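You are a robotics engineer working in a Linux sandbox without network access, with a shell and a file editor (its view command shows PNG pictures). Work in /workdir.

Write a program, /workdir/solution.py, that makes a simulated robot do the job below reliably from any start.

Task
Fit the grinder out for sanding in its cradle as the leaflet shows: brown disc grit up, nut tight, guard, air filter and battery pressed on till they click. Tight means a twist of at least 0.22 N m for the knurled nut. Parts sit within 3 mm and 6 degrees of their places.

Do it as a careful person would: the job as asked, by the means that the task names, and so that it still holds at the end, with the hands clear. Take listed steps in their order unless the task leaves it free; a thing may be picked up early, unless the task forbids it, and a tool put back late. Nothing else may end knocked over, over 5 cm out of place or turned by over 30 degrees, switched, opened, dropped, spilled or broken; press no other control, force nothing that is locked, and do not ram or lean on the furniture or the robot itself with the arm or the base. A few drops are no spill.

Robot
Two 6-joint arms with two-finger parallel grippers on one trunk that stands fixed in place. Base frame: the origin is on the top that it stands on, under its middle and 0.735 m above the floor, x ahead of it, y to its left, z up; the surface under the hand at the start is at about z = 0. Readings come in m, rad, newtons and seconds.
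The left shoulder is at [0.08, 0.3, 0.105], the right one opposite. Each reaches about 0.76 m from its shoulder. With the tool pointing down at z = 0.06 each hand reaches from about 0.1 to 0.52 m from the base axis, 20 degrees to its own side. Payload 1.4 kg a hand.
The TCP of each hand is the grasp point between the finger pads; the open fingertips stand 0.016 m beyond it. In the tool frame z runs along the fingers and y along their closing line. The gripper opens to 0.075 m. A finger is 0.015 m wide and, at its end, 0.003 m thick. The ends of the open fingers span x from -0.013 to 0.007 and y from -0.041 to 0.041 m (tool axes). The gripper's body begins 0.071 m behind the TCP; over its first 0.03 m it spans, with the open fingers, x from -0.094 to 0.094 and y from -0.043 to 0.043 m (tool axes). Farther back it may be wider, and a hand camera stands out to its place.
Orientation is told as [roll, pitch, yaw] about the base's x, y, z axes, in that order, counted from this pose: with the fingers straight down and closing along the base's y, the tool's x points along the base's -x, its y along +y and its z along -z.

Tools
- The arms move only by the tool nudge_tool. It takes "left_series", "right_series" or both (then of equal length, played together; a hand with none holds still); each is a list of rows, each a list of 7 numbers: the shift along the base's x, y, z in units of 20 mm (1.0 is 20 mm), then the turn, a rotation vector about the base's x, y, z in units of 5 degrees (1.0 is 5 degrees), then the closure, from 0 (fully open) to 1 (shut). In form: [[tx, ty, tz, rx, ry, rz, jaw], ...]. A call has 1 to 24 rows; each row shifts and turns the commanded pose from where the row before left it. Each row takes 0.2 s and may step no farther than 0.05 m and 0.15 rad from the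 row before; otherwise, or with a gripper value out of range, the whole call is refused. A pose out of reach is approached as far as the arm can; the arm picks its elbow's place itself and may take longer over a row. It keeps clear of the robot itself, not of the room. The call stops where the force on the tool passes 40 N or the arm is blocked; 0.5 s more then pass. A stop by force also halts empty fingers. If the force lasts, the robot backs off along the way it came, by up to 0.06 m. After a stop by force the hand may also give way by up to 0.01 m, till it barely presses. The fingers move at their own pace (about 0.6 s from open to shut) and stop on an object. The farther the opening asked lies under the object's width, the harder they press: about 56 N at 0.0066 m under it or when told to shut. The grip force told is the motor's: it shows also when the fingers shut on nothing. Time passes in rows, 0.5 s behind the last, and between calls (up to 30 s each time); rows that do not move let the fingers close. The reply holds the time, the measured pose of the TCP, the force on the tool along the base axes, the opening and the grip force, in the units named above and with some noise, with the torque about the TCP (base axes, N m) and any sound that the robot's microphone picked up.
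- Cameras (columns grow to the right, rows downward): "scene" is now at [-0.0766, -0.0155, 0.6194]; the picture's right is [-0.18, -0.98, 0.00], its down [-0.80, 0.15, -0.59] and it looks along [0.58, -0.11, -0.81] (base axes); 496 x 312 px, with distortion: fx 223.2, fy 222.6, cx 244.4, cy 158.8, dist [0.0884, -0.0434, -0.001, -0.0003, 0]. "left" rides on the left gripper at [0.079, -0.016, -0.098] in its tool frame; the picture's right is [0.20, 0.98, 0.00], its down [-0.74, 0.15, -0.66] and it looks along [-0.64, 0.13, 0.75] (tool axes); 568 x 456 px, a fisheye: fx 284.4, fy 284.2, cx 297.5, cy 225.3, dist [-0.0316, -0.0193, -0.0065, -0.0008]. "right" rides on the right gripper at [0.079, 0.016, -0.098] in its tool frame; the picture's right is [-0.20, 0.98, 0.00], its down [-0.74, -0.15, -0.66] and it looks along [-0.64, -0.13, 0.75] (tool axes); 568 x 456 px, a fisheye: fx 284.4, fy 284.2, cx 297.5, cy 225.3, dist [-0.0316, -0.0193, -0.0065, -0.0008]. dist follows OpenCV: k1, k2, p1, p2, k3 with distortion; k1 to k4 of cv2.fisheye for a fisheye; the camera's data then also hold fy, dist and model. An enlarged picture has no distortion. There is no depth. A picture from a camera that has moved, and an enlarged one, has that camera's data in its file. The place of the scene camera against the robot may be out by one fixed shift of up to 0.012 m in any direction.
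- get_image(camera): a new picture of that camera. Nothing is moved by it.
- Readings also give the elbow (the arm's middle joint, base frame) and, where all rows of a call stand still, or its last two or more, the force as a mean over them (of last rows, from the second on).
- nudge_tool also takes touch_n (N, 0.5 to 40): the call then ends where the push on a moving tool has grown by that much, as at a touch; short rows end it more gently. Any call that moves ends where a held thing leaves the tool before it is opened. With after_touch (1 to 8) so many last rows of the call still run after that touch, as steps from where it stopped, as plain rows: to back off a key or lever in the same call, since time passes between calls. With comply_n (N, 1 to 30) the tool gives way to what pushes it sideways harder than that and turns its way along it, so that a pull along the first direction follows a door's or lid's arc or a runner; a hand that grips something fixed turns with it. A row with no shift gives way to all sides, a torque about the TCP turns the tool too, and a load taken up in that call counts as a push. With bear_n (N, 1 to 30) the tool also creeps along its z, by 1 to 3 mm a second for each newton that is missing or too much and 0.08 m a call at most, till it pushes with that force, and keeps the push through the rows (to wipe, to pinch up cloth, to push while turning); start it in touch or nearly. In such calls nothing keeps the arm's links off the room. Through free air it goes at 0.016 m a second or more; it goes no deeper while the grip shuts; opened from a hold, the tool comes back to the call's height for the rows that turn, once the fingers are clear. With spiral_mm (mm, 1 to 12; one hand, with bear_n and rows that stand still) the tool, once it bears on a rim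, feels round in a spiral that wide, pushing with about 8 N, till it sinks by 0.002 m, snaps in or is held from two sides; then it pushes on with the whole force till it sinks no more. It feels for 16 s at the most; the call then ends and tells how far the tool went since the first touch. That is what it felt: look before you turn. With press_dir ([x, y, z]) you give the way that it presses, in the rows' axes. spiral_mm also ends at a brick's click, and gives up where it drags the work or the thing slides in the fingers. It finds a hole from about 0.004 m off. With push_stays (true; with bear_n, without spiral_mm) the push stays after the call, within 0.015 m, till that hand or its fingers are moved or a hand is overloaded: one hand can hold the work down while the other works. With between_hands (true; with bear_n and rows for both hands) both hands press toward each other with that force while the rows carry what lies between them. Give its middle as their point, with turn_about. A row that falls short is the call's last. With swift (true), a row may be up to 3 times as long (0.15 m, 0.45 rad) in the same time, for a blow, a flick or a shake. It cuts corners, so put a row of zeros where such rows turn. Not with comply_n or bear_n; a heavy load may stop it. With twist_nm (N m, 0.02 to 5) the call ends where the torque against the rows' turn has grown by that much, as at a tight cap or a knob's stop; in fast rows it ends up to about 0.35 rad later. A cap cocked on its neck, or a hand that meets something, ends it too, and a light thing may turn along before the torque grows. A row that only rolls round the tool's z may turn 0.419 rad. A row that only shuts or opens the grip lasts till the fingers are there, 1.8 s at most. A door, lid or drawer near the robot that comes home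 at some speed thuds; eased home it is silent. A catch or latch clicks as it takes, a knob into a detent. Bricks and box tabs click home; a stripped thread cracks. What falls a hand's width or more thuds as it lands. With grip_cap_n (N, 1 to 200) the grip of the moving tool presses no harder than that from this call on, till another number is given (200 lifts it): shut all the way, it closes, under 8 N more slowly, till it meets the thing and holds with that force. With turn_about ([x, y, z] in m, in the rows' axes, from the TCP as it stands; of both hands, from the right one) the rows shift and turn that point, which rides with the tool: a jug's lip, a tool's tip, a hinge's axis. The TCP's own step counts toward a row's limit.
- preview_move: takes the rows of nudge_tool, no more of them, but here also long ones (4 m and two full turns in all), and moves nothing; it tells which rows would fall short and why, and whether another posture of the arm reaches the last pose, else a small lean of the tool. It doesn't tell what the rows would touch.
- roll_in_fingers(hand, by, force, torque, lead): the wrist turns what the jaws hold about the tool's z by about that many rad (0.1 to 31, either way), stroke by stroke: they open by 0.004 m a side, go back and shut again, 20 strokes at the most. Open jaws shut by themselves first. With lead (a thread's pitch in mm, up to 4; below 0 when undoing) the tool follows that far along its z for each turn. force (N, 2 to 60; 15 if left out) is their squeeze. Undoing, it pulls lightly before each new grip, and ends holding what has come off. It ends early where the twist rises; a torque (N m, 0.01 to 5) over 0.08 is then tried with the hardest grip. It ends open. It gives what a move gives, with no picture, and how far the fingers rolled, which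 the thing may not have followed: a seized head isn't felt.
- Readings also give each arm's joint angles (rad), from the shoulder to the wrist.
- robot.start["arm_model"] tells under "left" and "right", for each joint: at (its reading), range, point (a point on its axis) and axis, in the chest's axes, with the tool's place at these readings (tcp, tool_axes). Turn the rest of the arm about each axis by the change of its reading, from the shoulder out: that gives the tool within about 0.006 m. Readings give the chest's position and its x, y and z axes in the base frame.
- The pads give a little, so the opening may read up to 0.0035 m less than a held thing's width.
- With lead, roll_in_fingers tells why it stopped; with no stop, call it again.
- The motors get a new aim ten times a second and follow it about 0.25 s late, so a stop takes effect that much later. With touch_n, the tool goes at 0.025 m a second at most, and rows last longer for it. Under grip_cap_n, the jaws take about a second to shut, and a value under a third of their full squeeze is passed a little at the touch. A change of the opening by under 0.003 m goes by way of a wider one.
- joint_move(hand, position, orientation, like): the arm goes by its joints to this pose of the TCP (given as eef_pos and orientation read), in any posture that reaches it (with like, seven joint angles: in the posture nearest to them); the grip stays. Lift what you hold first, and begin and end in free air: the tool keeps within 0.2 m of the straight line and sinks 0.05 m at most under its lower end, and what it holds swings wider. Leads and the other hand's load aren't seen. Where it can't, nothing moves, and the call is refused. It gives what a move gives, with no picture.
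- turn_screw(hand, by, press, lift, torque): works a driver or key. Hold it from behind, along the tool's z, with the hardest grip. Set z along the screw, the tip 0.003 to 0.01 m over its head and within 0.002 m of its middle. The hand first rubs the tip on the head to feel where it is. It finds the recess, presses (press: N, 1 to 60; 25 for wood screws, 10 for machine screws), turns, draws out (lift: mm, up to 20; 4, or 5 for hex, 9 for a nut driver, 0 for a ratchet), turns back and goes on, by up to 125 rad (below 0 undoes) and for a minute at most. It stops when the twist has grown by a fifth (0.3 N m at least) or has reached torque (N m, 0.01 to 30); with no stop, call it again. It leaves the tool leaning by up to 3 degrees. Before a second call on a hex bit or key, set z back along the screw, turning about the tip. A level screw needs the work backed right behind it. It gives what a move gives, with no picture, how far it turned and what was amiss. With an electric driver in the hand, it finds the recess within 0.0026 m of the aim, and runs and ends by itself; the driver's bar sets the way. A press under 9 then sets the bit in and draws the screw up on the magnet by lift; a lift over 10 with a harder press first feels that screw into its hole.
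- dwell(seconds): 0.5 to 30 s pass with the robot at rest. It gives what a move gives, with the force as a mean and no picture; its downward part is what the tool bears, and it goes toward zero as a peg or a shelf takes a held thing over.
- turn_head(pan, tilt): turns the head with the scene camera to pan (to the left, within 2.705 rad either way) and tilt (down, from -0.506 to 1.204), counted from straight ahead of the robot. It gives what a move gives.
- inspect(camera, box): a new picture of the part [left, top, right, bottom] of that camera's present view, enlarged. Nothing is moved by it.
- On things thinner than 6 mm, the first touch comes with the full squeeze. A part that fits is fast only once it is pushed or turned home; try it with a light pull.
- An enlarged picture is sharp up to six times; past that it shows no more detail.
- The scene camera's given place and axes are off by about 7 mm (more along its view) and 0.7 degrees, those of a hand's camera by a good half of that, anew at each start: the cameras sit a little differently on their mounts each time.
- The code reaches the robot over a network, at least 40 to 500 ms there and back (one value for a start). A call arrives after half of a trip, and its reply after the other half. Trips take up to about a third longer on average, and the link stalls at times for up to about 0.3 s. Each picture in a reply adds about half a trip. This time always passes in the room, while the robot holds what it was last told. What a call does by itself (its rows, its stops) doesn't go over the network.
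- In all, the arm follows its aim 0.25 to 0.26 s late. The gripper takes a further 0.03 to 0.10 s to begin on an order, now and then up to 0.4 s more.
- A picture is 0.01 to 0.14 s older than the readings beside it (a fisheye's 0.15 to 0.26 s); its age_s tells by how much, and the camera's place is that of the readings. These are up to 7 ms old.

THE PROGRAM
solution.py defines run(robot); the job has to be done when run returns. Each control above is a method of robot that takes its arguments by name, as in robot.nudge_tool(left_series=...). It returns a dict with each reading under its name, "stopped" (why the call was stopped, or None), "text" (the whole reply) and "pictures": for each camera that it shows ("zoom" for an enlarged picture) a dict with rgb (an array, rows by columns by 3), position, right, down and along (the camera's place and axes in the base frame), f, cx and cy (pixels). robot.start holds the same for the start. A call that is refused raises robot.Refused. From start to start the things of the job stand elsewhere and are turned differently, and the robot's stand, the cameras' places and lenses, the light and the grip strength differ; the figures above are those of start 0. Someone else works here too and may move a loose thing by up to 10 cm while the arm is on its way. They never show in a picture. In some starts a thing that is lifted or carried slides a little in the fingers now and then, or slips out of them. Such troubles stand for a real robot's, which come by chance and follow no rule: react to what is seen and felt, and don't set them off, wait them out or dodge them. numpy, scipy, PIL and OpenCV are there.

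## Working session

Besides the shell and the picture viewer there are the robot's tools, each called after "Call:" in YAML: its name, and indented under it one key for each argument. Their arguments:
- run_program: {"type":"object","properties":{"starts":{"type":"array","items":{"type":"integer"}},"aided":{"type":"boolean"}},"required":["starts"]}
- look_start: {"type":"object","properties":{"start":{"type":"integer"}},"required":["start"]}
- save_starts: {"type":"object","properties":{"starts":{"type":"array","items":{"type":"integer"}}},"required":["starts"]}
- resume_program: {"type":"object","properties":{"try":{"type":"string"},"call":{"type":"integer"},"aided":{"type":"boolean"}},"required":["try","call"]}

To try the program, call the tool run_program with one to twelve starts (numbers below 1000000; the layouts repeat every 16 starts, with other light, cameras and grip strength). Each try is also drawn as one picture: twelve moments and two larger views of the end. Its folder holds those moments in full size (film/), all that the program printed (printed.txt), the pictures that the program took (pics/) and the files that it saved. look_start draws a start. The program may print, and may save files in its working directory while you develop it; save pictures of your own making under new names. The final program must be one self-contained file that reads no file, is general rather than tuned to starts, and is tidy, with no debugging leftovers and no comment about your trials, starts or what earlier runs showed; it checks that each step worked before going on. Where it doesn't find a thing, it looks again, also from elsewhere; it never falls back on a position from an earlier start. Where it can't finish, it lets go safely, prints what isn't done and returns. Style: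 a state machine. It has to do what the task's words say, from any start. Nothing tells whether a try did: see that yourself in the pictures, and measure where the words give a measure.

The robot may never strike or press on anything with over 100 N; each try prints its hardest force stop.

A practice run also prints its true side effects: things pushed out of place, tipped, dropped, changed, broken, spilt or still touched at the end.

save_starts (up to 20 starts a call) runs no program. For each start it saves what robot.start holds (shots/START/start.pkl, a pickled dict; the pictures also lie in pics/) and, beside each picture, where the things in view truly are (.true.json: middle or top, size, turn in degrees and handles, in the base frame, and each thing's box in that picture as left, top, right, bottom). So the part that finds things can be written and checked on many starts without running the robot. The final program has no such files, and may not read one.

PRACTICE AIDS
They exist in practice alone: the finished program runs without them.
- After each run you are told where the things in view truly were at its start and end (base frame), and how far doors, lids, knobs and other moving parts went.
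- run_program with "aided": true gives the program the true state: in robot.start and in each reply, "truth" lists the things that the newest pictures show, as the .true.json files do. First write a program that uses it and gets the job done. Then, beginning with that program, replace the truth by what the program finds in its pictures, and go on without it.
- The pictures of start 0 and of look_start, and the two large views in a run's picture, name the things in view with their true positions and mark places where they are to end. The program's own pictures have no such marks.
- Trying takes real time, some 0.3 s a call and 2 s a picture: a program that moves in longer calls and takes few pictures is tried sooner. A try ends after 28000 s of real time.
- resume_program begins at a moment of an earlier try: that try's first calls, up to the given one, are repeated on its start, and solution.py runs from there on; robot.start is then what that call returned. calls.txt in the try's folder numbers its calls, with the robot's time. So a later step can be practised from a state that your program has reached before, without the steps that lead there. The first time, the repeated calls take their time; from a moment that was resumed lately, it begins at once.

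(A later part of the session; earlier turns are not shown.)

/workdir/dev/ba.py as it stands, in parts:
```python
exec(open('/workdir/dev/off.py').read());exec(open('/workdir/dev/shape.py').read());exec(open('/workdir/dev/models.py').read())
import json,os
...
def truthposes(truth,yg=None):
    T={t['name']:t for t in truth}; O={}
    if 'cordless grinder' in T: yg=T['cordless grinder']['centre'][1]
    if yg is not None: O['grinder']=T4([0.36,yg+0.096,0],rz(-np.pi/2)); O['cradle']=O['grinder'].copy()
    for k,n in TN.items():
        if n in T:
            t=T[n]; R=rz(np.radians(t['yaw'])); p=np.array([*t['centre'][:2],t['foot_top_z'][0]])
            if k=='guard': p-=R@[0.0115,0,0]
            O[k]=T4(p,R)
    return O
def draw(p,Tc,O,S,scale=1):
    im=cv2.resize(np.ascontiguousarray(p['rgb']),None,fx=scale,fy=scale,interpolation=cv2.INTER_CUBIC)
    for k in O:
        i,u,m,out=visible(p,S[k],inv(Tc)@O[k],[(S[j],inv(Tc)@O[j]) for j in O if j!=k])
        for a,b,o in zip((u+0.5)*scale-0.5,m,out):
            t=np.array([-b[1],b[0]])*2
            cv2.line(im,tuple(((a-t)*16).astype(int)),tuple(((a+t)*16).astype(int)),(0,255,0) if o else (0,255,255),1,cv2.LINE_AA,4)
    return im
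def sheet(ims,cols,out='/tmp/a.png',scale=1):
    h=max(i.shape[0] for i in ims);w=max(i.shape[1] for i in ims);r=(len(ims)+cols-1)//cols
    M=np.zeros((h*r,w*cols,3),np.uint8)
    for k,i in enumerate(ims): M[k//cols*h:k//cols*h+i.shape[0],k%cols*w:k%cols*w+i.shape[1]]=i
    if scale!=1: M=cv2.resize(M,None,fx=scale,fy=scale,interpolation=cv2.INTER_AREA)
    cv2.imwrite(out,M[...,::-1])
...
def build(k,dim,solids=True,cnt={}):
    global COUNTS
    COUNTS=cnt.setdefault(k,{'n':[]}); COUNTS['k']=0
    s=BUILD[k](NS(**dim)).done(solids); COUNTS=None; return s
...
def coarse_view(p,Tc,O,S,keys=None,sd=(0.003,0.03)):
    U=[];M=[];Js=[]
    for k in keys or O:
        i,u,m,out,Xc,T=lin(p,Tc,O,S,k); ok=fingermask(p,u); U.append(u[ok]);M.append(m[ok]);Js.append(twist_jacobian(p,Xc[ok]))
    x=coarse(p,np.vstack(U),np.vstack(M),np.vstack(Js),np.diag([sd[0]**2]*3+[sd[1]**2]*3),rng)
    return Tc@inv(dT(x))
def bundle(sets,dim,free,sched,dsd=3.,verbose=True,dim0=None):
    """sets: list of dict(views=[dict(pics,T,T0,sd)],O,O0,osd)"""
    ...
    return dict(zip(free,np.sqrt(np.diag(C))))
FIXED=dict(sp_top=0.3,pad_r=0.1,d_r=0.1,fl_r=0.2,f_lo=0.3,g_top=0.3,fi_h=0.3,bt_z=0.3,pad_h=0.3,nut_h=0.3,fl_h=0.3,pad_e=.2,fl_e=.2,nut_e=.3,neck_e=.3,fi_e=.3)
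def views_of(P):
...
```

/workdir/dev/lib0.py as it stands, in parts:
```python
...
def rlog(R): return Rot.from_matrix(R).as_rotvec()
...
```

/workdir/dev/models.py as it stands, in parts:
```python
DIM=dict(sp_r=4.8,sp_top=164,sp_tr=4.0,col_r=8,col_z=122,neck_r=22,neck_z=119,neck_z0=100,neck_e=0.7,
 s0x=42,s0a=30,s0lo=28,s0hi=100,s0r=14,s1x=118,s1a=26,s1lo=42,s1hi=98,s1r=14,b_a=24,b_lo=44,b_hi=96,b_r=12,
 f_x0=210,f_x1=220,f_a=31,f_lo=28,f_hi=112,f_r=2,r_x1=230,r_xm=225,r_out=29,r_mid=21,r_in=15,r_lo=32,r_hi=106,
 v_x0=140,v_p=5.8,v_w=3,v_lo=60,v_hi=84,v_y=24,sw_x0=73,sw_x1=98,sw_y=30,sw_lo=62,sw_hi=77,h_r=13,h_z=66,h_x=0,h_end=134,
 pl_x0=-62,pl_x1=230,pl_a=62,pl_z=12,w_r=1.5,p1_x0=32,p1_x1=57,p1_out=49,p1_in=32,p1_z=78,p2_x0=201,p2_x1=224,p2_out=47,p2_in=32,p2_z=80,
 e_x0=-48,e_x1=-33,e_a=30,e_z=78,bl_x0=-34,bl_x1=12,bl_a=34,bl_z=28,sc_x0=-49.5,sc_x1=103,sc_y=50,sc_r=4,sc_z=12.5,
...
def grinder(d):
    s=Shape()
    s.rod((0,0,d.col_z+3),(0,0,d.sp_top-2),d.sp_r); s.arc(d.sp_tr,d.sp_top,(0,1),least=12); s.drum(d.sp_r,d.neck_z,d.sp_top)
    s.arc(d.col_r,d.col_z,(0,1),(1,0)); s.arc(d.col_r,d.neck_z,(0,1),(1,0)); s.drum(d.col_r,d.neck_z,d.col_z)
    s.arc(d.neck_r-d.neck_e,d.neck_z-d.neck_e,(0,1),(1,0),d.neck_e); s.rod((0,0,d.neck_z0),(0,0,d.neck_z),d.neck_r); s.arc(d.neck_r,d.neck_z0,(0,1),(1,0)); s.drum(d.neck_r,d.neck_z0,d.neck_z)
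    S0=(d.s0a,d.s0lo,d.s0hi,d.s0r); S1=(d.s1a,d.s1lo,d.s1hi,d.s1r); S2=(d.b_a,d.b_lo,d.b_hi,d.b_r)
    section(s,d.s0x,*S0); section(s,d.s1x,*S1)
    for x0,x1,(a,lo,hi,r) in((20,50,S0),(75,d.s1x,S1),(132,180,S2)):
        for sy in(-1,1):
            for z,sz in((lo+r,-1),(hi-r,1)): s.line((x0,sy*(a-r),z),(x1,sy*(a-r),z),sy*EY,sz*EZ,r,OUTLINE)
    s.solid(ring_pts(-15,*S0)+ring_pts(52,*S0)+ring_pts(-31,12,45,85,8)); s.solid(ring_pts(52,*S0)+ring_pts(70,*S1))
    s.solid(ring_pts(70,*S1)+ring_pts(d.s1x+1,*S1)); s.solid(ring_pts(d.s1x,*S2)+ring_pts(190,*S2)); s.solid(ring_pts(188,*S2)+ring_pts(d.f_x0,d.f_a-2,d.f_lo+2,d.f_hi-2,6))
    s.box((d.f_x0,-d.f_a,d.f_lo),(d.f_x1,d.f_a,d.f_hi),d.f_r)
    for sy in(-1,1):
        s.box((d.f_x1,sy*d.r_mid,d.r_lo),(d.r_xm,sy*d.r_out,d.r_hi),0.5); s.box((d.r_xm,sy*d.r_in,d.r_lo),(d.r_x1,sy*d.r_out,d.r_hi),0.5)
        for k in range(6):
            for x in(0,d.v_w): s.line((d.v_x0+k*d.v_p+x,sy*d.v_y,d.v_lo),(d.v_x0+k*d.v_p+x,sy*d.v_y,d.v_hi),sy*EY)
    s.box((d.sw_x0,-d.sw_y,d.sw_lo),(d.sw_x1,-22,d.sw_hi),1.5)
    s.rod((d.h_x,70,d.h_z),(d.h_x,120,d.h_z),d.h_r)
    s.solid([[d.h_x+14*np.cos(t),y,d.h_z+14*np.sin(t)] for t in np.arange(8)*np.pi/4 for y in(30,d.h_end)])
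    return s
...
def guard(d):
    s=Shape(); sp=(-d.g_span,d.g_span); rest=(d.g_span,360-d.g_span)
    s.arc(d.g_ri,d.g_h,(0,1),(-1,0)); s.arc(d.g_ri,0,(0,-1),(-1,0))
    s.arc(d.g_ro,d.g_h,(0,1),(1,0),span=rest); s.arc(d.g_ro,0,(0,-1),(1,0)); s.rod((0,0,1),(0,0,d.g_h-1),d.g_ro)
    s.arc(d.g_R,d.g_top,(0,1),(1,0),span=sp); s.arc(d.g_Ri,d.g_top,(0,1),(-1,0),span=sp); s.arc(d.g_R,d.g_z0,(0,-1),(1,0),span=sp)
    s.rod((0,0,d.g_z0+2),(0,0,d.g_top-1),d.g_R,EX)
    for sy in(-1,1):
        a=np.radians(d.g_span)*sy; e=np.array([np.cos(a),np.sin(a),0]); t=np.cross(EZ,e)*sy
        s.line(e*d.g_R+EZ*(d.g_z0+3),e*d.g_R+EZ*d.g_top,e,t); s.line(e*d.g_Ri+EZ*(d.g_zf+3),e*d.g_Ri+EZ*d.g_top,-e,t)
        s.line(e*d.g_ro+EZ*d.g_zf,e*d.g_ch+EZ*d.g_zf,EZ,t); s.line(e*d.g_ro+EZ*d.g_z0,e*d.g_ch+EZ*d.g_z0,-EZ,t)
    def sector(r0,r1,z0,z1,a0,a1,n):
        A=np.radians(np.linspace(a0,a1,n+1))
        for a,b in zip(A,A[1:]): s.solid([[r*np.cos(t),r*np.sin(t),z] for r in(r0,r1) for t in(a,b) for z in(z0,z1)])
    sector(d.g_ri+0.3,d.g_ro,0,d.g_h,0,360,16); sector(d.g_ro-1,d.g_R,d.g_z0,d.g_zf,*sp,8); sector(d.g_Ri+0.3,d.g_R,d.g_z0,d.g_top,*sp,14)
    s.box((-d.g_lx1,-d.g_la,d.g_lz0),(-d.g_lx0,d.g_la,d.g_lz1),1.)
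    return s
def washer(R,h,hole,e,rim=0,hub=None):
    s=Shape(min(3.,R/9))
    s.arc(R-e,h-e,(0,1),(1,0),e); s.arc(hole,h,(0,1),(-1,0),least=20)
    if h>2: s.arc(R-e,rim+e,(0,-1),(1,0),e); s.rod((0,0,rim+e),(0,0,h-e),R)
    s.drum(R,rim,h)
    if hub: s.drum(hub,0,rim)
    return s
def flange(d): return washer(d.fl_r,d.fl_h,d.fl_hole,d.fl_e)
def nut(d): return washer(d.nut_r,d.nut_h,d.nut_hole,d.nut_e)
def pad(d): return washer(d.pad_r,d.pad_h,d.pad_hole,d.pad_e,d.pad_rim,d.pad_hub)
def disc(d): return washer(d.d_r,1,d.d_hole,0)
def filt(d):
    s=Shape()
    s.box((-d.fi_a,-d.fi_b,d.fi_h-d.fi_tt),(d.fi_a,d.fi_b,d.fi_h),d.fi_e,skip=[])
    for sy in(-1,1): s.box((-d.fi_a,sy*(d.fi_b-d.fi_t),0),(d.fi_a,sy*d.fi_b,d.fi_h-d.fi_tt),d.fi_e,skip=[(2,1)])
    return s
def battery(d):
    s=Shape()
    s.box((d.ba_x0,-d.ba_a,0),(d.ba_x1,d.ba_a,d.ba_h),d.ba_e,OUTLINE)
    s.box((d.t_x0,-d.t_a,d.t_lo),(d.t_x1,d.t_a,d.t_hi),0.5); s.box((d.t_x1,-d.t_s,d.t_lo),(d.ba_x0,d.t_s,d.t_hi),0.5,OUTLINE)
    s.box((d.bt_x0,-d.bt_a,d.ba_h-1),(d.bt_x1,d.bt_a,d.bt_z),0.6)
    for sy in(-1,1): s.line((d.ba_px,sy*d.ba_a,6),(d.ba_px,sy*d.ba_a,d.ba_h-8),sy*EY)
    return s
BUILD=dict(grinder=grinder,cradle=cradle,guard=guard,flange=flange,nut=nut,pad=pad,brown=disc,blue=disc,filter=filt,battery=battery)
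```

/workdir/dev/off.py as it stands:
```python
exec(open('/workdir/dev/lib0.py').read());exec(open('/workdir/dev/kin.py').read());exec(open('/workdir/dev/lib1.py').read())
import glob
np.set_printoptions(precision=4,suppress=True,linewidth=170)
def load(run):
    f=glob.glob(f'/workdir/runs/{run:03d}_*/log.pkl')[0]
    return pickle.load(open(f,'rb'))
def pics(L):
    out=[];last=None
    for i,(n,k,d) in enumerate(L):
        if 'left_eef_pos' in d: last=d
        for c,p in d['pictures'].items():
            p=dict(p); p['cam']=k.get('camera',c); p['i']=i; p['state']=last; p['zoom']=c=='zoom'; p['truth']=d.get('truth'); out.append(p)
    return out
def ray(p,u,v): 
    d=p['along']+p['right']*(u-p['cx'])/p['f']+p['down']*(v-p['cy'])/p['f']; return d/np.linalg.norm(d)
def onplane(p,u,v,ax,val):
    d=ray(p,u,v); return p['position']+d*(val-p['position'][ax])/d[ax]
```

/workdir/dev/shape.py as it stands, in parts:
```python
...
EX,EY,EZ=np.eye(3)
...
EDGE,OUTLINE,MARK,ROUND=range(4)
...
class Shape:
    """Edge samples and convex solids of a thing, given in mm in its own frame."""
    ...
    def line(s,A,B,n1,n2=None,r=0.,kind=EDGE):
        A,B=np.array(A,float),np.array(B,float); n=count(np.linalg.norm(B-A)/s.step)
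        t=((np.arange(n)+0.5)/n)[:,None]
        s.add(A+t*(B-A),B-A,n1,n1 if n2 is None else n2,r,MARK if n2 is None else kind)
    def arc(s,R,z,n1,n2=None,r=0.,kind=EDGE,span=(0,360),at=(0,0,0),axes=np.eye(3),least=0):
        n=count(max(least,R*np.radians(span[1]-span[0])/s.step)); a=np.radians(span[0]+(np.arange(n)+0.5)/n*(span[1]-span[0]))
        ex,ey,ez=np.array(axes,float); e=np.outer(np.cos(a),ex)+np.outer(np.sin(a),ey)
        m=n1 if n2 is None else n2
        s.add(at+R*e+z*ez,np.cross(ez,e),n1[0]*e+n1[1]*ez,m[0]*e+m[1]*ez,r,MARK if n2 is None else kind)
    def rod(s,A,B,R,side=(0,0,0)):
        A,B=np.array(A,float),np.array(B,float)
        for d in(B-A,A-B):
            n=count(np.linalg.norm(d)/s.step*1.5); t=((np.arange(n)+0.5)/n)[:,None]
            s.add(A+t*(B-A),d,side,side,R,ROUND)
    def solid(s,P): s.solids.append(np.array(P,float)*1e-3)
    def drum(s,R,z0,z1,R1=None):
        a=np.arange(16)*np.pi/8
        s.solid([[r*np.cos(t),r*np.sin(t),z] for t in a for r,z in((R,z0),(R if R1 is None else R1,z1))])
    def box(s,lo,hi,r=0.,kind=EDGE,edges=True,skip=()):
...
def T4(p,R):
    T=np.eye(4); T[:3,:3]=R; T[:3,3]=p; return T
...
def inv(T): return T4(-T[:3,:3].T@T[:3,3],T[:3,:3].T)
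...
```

View /tmp/a.png

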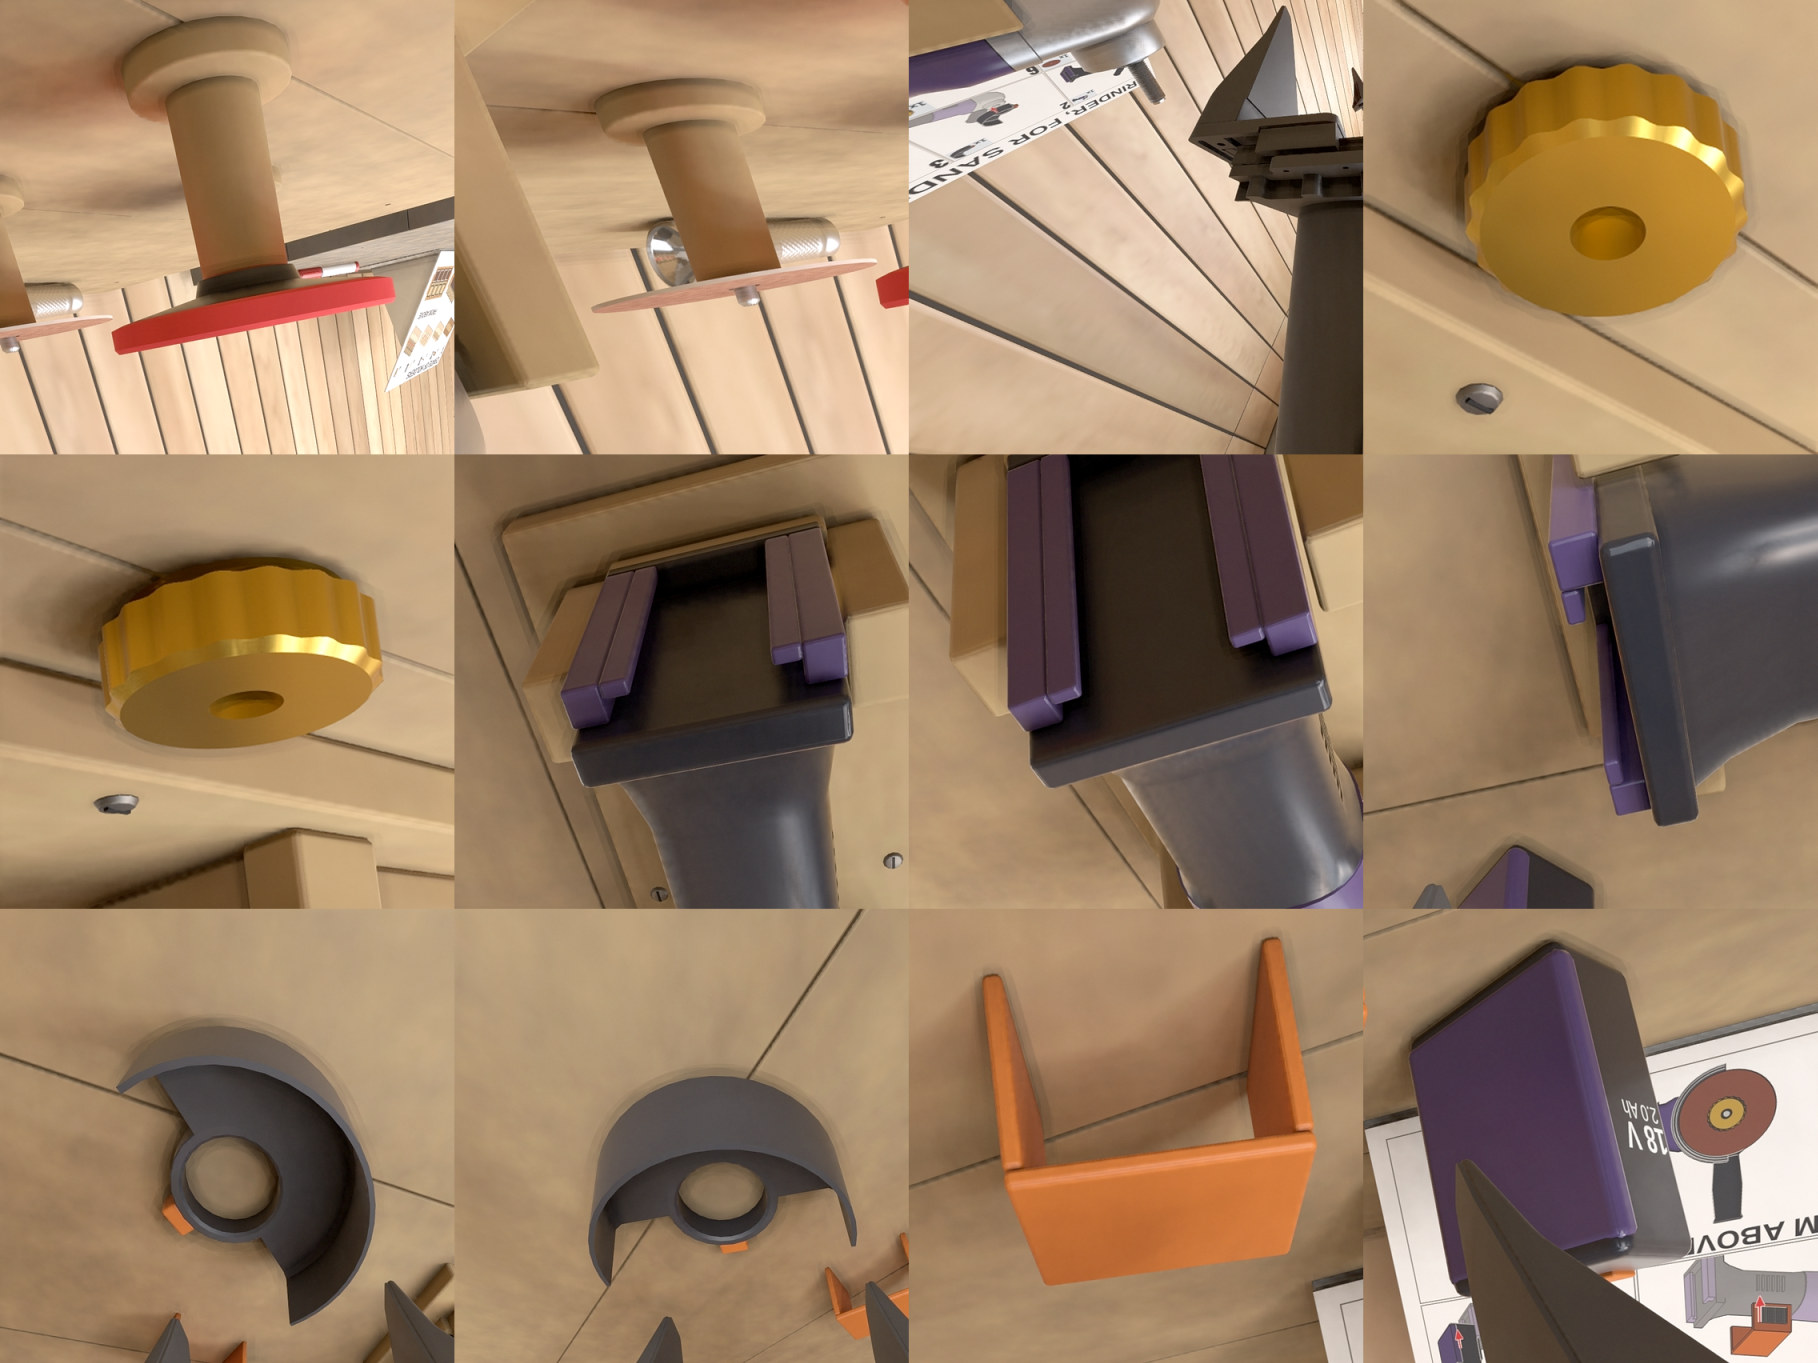

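```bash
cd /workdir; python3 - <<'E'
import re
s=open('dev/models.py').read()
s=s.replace("""s.arc(d.g_R,d.g_z0,(0,-1),(1,0),span=sp)
""","""s.arc(d.g_R,d.g_z1,(1,-1),(1,0),span=sp,kind=OUTLINE); s.arc(d.g_Rb,d.g_z0,(0,-1),(1,-1),span=sp,kind=OUTLINE)
""")
s=s.replace("s.rod((0,0,d.g_z0+2),(0,0,d.g_top-1),d.g_R,EX)","s.rod((0,0,d.g_z1),(0,0,d.g_top-1),d.g_R,EX)")
s=s.replace("s.line(e*d.g_R+EZ*(d.g_z0+3),e*d.g_R+EZ*d.g_top,e,t); s.line(e*d.g_Ri+EZ*(d.g_zf+3),e*d.g_Ri+EZ*d.g_top,-e,t)","s.line(e*d.g_R+EZ*d.g_z1,e*d.g_R+EZ*d.g_top,e,t,kind=OUTLINE); s.line(e*d.g_Ri+EZ*d.g_z1,e*d.g_Ri+EZ*d.g_top,-e,t,kind=OUTLINE)")
s=s.replace("s.line(e*d.g_ro+EZ*d.g_zf,e*d.g_ch+EZ*d.g_zf,EZ,t); s.line(e*d.g_ro+EZ*d.g_z0,e*d.g_ch+EZ*d.g_z0,-EZ,t)","s.line(e*d.g_ro+EZ*d.g_h,e*d.g_ch+EZ*d.g_h,EZ,t,kind=OUTLINE); s.line(e*d.g_ro+EZ*d.g_z0,e*d.g_ch+EZ*d.g_z0,-EZ,t,kind=OUTLINE)")
s=s.replace("s.arc(d.g_ri,d.g_h,(0,1),(-1,0)); s.arc(d.g_ri,0,(0,-1),(-1,0))","s.arc(d.g_ri,d.g_h,(0,1),(-1,0),kind=OUTLINE); s.arc(d.g_ri,0,(0,-1),(-1,0),kind=OUTLINE)")
s=s.replace("s.arc(d.g_ro,d.g_h,(0,1),(1,0),span=rest);","s.arc(d.g_ro,d.g_h,(0,1),(1,0),span=rest,kind=OUTLINE);")
s=s.replace("s.arc(d.g_R,d.g_top,(0,1),(1,0),span=sp); s.arc(d.g_Ri,d.g_top,(0,1),(-1,0),span=sp);","s.arc(d.g_R,d.g_top,(0,1),(1,0),span=sp,kind=OUTLINE); s.arc(d.g_Ri,d.g_top,(0,1),(-1,0),span=sp,kind=OUTLINE);")
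s=s.replace("sector(d.g_ro-1,d.g_R,d.g_z0,d.g_zf,*sp,8); sector(d.g_Ri+0.3,d.g_R,d.g_z0,d.g_top,*sp,14)","sector(d.g_ro-1,d.g_Rb+1,d.g_z0,d.g_h,*sp,8); sector(d.g_Ri+0.3,d.g_R,d.g_z1-1,d.g_top,*sp,14)")
s=s.replace("s.box((-d.g_lx1,-d.g_la,d.g_lz0),(-d.g_lx0,d.g_la,d.g_lz1),1.)","s.box((-d.g_lx1,-d.g_la,d.g_lz0),(-d.g_lx0,d.g_la,d.g_lz1),1.,OUTLINE)")
s=s.replace("def nut(d): return washer(d.nut_r,d.nut_h,d.nut_hole,d.nut_e)","""def nut(d):
    s=Shape(2.)
    s.arc(d.nut_hole,d.nut_h,(0,1),(-1,0),least=20); s.arc(d.nut_t,d.nut_h,(0,1),(1,1)); s.arc(d.nut_r,d.nut_h-d.nut_c,(1,1),(1,0),kind=OUTLINE)
    s.arc(d.nut_r,d.nut_c,(1,-1),(1,0),kind=OUTLINE); s.arc(d.nut_t,0,(0,-1),(1,-1)); s.rod((0,0,2),(0,0,12),d.nut_k)
    s.solid([[r*np.cos(t),r*np.sin(t),z] for t in np.arange(16)*np.pi/8 for r,z in((17.8,0),(19.3,2),(19.3,12),(17.8,14))])
    return s
def stand(d):
    s=Shape()
    s.rod((0,0,12),(0,0,58),d.st_r); s.arc(d.st_R-1,d.st_h-1,(0,1),(1,0),1); s.arc(d.st_R,0,(0,-1),(1,0)); s.rod((0,0,61),(0,0,d.peg_z-1),d.peg_r); s.arc(d.peg_t,d.peg_z,(0,1),(1,0),least=10)
    s.drum(d.st_r,0,60); s.drum(d.st_R,0,d.st_h); s.drum(d.peg_r,60,d.peg_z)
    return s""")
s=s.replace("def pad(d): return washer(d.pad_r,d.pad_h,d.pad_hole,d.pad_e,d.pad_rim,d.pad_hub)","""def pad(d):
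    s=Shape(3.)
    s.arc(d.pad_hole,d.pad_h,(0,1),(-1,0),least=20); s.arc(d.pad_r-d.pad_e,d.pad_h-d.pad_e,(0,1),(1,0),d.pad_e,OUTLINE); s.arc(d.pad_r,d.pad_rim,(0.2,-1),(1,0)); s.rod((0,0,d.pad_rim),(0,0,d.pad_h-1),d.pad_r)
    s.arc(d.pad_hub,0,(0,-1),(1,-0.3)); s.arc(d.pad_hub2,d.pad_hz,(0.2,-1),(1,-0.3))
    s.drum(d.pad_r,d.pad_rim,d.pad_h); s.drum(d.pad_hub2,d.pad_hz,d.pad_rim,d.pad_r-1); s.drum(d.pad_hub,0,d.pad_hz,d.pad_hub2)
    return s""")
s=s.replace("BUILD=dict(","BUILD=dict(stand0=stand,stand1=stand,stand2=stand,")
s=s.replace("s.box((-d.fi_a,-d.fi_b,d.fi_h-d.fi_tt),(d.fi_a,d.fi_b,d.fi_h),d.fi_e,skip=[])","s.box((-d.fi_a,-d.fi_b,d.fi_h-d.fi_tt),(d.fi_a,d.fi_b,d.fi_h),d.fi_e,OUTLINE)")
s=s.replace("d.fi_e,skip=[(2,1)])","d.fi_e,OUTLINE,skip=[(2,1)])")
s=s.replace("s.box((d.f_x1,sy*d.r_mid,d.r_lo),(d.r_xm,sy*d.r_out,d.r_hi),0.5); s.box((d.r_xm,sy*d.r_in,d.r_lo),(d.r_x1,sy*d.r_out,d.r_hi),0.5)","s.box((d.f_x1,sy*d.r_mid,d.r_lo),(d.r_x1,sy*d.r_out,d.r_hi),0.5); s.box((d.r_xm,sy*d.r_in,d.r_lo),(d.r_x1,sy*d.r_mid,d.r_hi),0.5,skip=[(1,int(sy>0))])")
s=s.replace("s.box((d.t_x0,-d.t_a,d.t_lo),(d.t_x1,d.t_a,d.t_hi),0.5);","s.box((d.t_x0,-d.t_a,d.t_lo),(d.t_x1,d.t_a,d.t_hi),0.5,OUTLINE);")
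s=s.replace("(d.bt_x1,d.bt_a,d.bt_z),0.6)","(d.bt_x1,d.bt_a,d.bt_z),0.6,OUTLINE)").replace("s.box((d.bt_x0,-d.bt_a,d.ba_h-1)","s.box((d.bt_x0,-d.bt_a,d.ba_h-0.5)")
s=s.replace("s.arc(d.col_r,d.col_z,(0,1),(1,0)); s.arc(d.col_r,d.neck_z,(0,1),(1,0));","s.arc(d.col_r,d.col_z,(0,1),(1,0),kind=OUTLINE); s.arc(d.col_r,d.neck_z,(0,1),(1,0));")
s+='''
DIM.update(__import__('json').load(open('/workdir/dev/dim.json')))
for k,v in dict(g_z1=17,g_Rb=55,nut_t=17.8,nut_c=2,nut_k=19.8,st_r=15,st_R=28,st_h=8,peg_r=4,peg_t=3,peg_z=67,pad_hub2=19,pad_hz=5).items(): DIM.setdefault(k,v)
'''
open('dev/models.py','w').write(s)
s=open('dev/ba.py').read()
s=s.replace("O['cradle']=O['grinder'].copy()","O['cradle']=O['grinder'].copy(); O.update({f'stand{j}':T4([x,yg+y,0],np.eye(3)) for j,(x,y) in enumerate(((0.28,0.246),(0.42,0.246),(0.36,0.376)))})")
s=s.replace("if k=='guard': p-=R@[0.0115,0,0]","if k=='guard': p-=R@[0.011,0,0]\n            if k=='battery': p-=R@[0.001,0,0]")
s=s.replace("FIXED=dict(","FIXED=dict(w_r=.2,f_r=.3,h_end=.01,")
open('dev/ba.py','w').write(s)
E
cat > /tmp/t.py <<'E'
exec(open('/workdir/dev/ba.py').read())
st4,_=pickle.load(open('/tmp/st4.pkl','rb'))
print(inv(st4['O0']['guard'])@st4['O']['guard'],inv(st4['O0']['battery'])@st4['O']['battery'])
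dim=dict(DIM); dim.update(nut_h=14,nut_r=19.6,pad_h=18,pad_rim=11,pad_hub=18,g_h=14,g_z0=12,g_top=54,fl_h=8,r_xm=221,col_z=122,neck_z=120.5,sp_r=4.6,sp_tr=4,d_hole=5.5,pad_hole=5.3,ba_h=98.5,bl_z=37,w_r=1)
O4=truthposes(load(4)[0][2]['truth']); print(inv(O4['guard'])@st4['O']['guard'],inv(O4['battery'])@st4['O']['battery'])
for j in range(3): st4['O'][f'stand{j}']=O4[f'stand{j}'].copy(); st4['O0'][f'stand{j}']=O4[f'stand{j}'].copy()
L=load(6);P=[p for p in pics(L) if p['i']>0];O=truthposes(L[0][2]['truth'])
for k in('guard','battery'): O[k]=O[k]@inv(O4[k])@st4['O'][k]
S={k:build(k,dim) for k in BUILD}
V=views_of(P)
V[0]['pics']=V[0]['pics'][:8]
for v in V:
    if v['cam']=='scene':
        v['T']=coarse_view(v['pics'][0],v['T'],O,S,sd=(0.007,0.012)); v['T']=coarse_view(v['pics'][1],v['T'],O,S,sd=(0.003,0.003))
    else:
        v['T']=coarse_view(v['pics'][0],v['T'],O,S,sd=(0.005,0.03)); v['T']=coarse_view(v['pics'][0],v['T'],O,S,sd=(0.003,0.01))
        if len(v['pics'])>1: v['T']=coarse_view(v['pics'][1],v['T'],O,S,sd=(0.0015,0.005))
st=dict(views=V,O=O,O0={k:T.copy() for k,T in O.items()},osd={k:[.002,.001,1e-4,1e-3,1e-3,0.01] for k in('guard','battery')})
bundle([st],dim,[],[2.5,1.5],verbose=False)
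sd=bundle([st4,st],dim,list(dim),[1.5,1,0.7,0.6],dsd=1.0,verbose=False)
print({k:round(float(v),1) for k,v in dim.items()})
for v in V: print(v['cam'],v['pics'][0]['i'],round(v['q'],2),((v['T'][:3,3]-v['T0'][:3,3])*1000).round(1),np.degrees(rlog(v['T'][:3,:3]@v['T0'][:3,:3].T)).round(2))
for s_ in(st4,st):
  for v in s_['views']:
    for p in v['pics']: p.pop('img',0);p.pop('grad',0)
pickle.dump((st4,st,dim),open('/workdir/dev/st46.pkl','wb'))
S={k:build(k,dim) for k in BUILD}
sheet([draw(V[k]['pics'][1],V[k]['T'],O,S) for k in(2,5,6,7,8,9,11,14)],4,'/tmp/b.png',0.85)
E
time python3 /tmp/t.py
```

```text
[[ 1.      0.0057  0.0021 -0.004 ]
 [-0.0057  1.     -0.0008 -0.0002]
 [-0.0021  0.0008  1.      0.0002]
 [ 0.      0.      0.      1.    ]] [[ 1.     -0.0071  0.      0.0023]
 [ 0.0071  1.     -0.0008 -0.0017]
 [ 0.      0.0008  1.     -0.0001]
 [ 0.      0.      0.      1.    ]]
[[ 1.      0.0057  0.0021  0.0015]
 [-0.0057  1.     -0.0008 -0.0002]
 [-0.0021  0.0008  1.      0.0002]
 [ 0.      0.      0.      1.    ]] [[ 1.     -0.0071  0.     -0.0007]
 [ 0.0071  1.     -0.0008 -0.0017]
 [ 0.      0.0008  1.     -0.0001]
 [ 0.      0.      0.      1.    ]]
{'sp_r': 4.5, 'sp_top': 163.4, 'sp_tr': 4.8, 'col_r': 8.8, 'col_z': 121.5, 'neck_r': 22.0, 'neck_z': 121.7, 'neck_z0': 98.6, 'neck_e': 1.9, 's0x': 40.2, 's0a': 33.1, 's0lo': 33.0, 's0hi': 104.9, 's0r': 16.3, 's1x': 115.4, 's1a': 28.3, 's1lo': 46.8, 's1hi': 102.0, 's1r': 22.7, 'b_a': 24.4, 'b_lo': 49.6, 'b_hi': 98.7, 'b_r': 16.0, 'f_x0': 205.6, 'f_x1': 215.1, 'f_a': 28.8, 'f_lo': 28.3, 'f_hi': 111.4, 'f_r': 1.4, 'r_x1': 223.5, 'r_xm': 220.4, 'r_out': 29.0, 'r_mid': 20.4, 'r_in': 14.6, 'r_lo': 33.3, 'r_hi': 103.5, 'v_x0': 136.8, 'v_p': 5.5, 'v_w': 2.6, 'v_lo': 60.0, 'v_hi': 84.0, 'v_y': 24.2, 'sw_x0': 70.4, 'sw_x1': 94.7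, 'sw_y': 32.9, 'sw_lo': 67.9, 'sw_hi': 80.7, 'h_r': 14.4, 'h_z': 73.6, 'h_x': 2.1, 'h_end': 134.0, 'pl_x0': -59.4, 'pl_x1': 235.5, 'pl_a': 60.0, 'pl_z': 13.3, 'w_r': 0.3, 'p1_x0': 30.8, 'p1_x1': 56.2, 'p1_out': 49.6, 'p1_in': 34.8, 'p1_z': 83.9, 'p2_x0': 196.9, 'p2_x1': 218.3, 'p2_out': 45.5, 'p2_in': 30.5, 'p2_z': 78.9, 'e_x0': -47.4, 'e_x1': -32.3, 'e_a': 29.1, 'e_z': 79.3, 'bl_x0': -33.2, 'bl_x1': 11.8, 'bl_a': 33.9, 'bl_z': 38.3, 'sc_x0': -47.4, 'sc_x1': 100.8, 'sc_y': 48.1, 'sc_r': 3.6, 'sc_z': 15.1, 'g_ri': 23.0, 'g_ro': 27.7, 'g_h': 14.7, 'g_R': 58.0, 'g_Ri': 56.0, 'g_z0': 13.6, 'g_zf': 13.7, 'g_top': 53.3, 'g_span': 89.8, 'g_lx0': 27.3, 'g_lx1': 35.9, 'g_la': 7.9, 'g_lz0': 0.8, 'g_lz1': 14.4, 'g_ch': 53.0, 'fl_r': 18.9, 'fl_h': 7.3, 'fl_hole': 4.8, 'fl_e': 0.3, 'nut_r': 19.3, 'nut_h': 13.1, 'nut_hole': 4.9, 'nut_e': 2.6, 'pad_r': 49.7, 'pad_h': 18.0, 'pad_rim': 11.5, 'pad_hole': 5.0, 'pad_hub': 17.0, 'pad_e': 0.8, 'd_r': 50.3, 'd_hole': 4.1, 'fi_a': 20.9, 'fi_b': 28.4, 'fi_h': 44.1, 'fi_t': 3.8, 'fi_tt': 3.7, 'fi_e': 1.3, 'ba_x0': -16.6, 'ba_x1': 27.5, 'ba_a': 31.3, 'ba_h': 98.6, 'ba_e': 4.8, 'ba_px': 19.6, 't_x0': -25.0, 't_x1': -21.1, 't_a': 20.3, 't_lo': 5.4, 't_hi': 74.6, 't_s': 14.1, 'bt_x0': -12.7, 'bt_x1': 1.1, 'bt_a': 12.9, 'bt_z': 101.3, 'g_z1': 17.4, 'g_Rb': 54.2, 'nut_t': 18.0, 'nut_c': 2.6, 'nut_k': 19.6, 'st_r': 14.8, 'st_R': 26.1, 'st_h': 7.6, 'peg_r': 3.9, 'peg_t': 3.5, 'peg_z': 65.9, 'pad_hub2': 18.8, 'pad_hz': 4.7}
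scene 6 0.75 [  1.8  -7.7 -17.4] [ 0.24 -0.45 -0.  ]
right 18 0.78 [-4.4  2.  -1.6] [ 0.16 -1.71  0.28]
right 21 0.73 [-1.5 -1.9 -1.1] [ 0.06 -1.67 -0.03]
right 28 0.75 [-1.8  1.5 -2.5] [ 0.02 -1.66  0.03]
right 33 0.71 [ 0.3  2.4 -0.4] [ 0.23 -1.82 -0.16]
right 37 0.73 [ 1.1 -1.3  0.2] [ 0.44 -1.83  0.21]
right 43 0.73 [-0.   6.   0.3] [ 0.83 -1.84 -0.18]
right 47 0.73 [1.  2.7 1. ] [ 0.75 -1.94 -0.14]
right 51 0.76 [-0.2 -2.3 -0.9] [ 0.16 -2.08 -0.38]
right 57 0.7 [ 0.5 -2.  -0.3] [ 0.28 -2.26 -0.17]
right 61 0.73 [-4.1 -3.6  1.6] [ 0.01 -2.02 -0.29]
right 67 0.75 [-2.3 -4.1  3.3] [ 0.1  -1.8   0.03]
right 74 0.77 [ 0.6 -2.   1.5] [ 0.21 -2.12 -0.4 ]
left 84 0.66 [-10.6   4.7   4.7] [-1.02 -0.36  0.82]
left 89 0.64 [-6.3 -2.1  3.7] [-0.16 -1.93  0.58]
real	1m16.351s
user	1m20.266s
sys	0m5.332s
```

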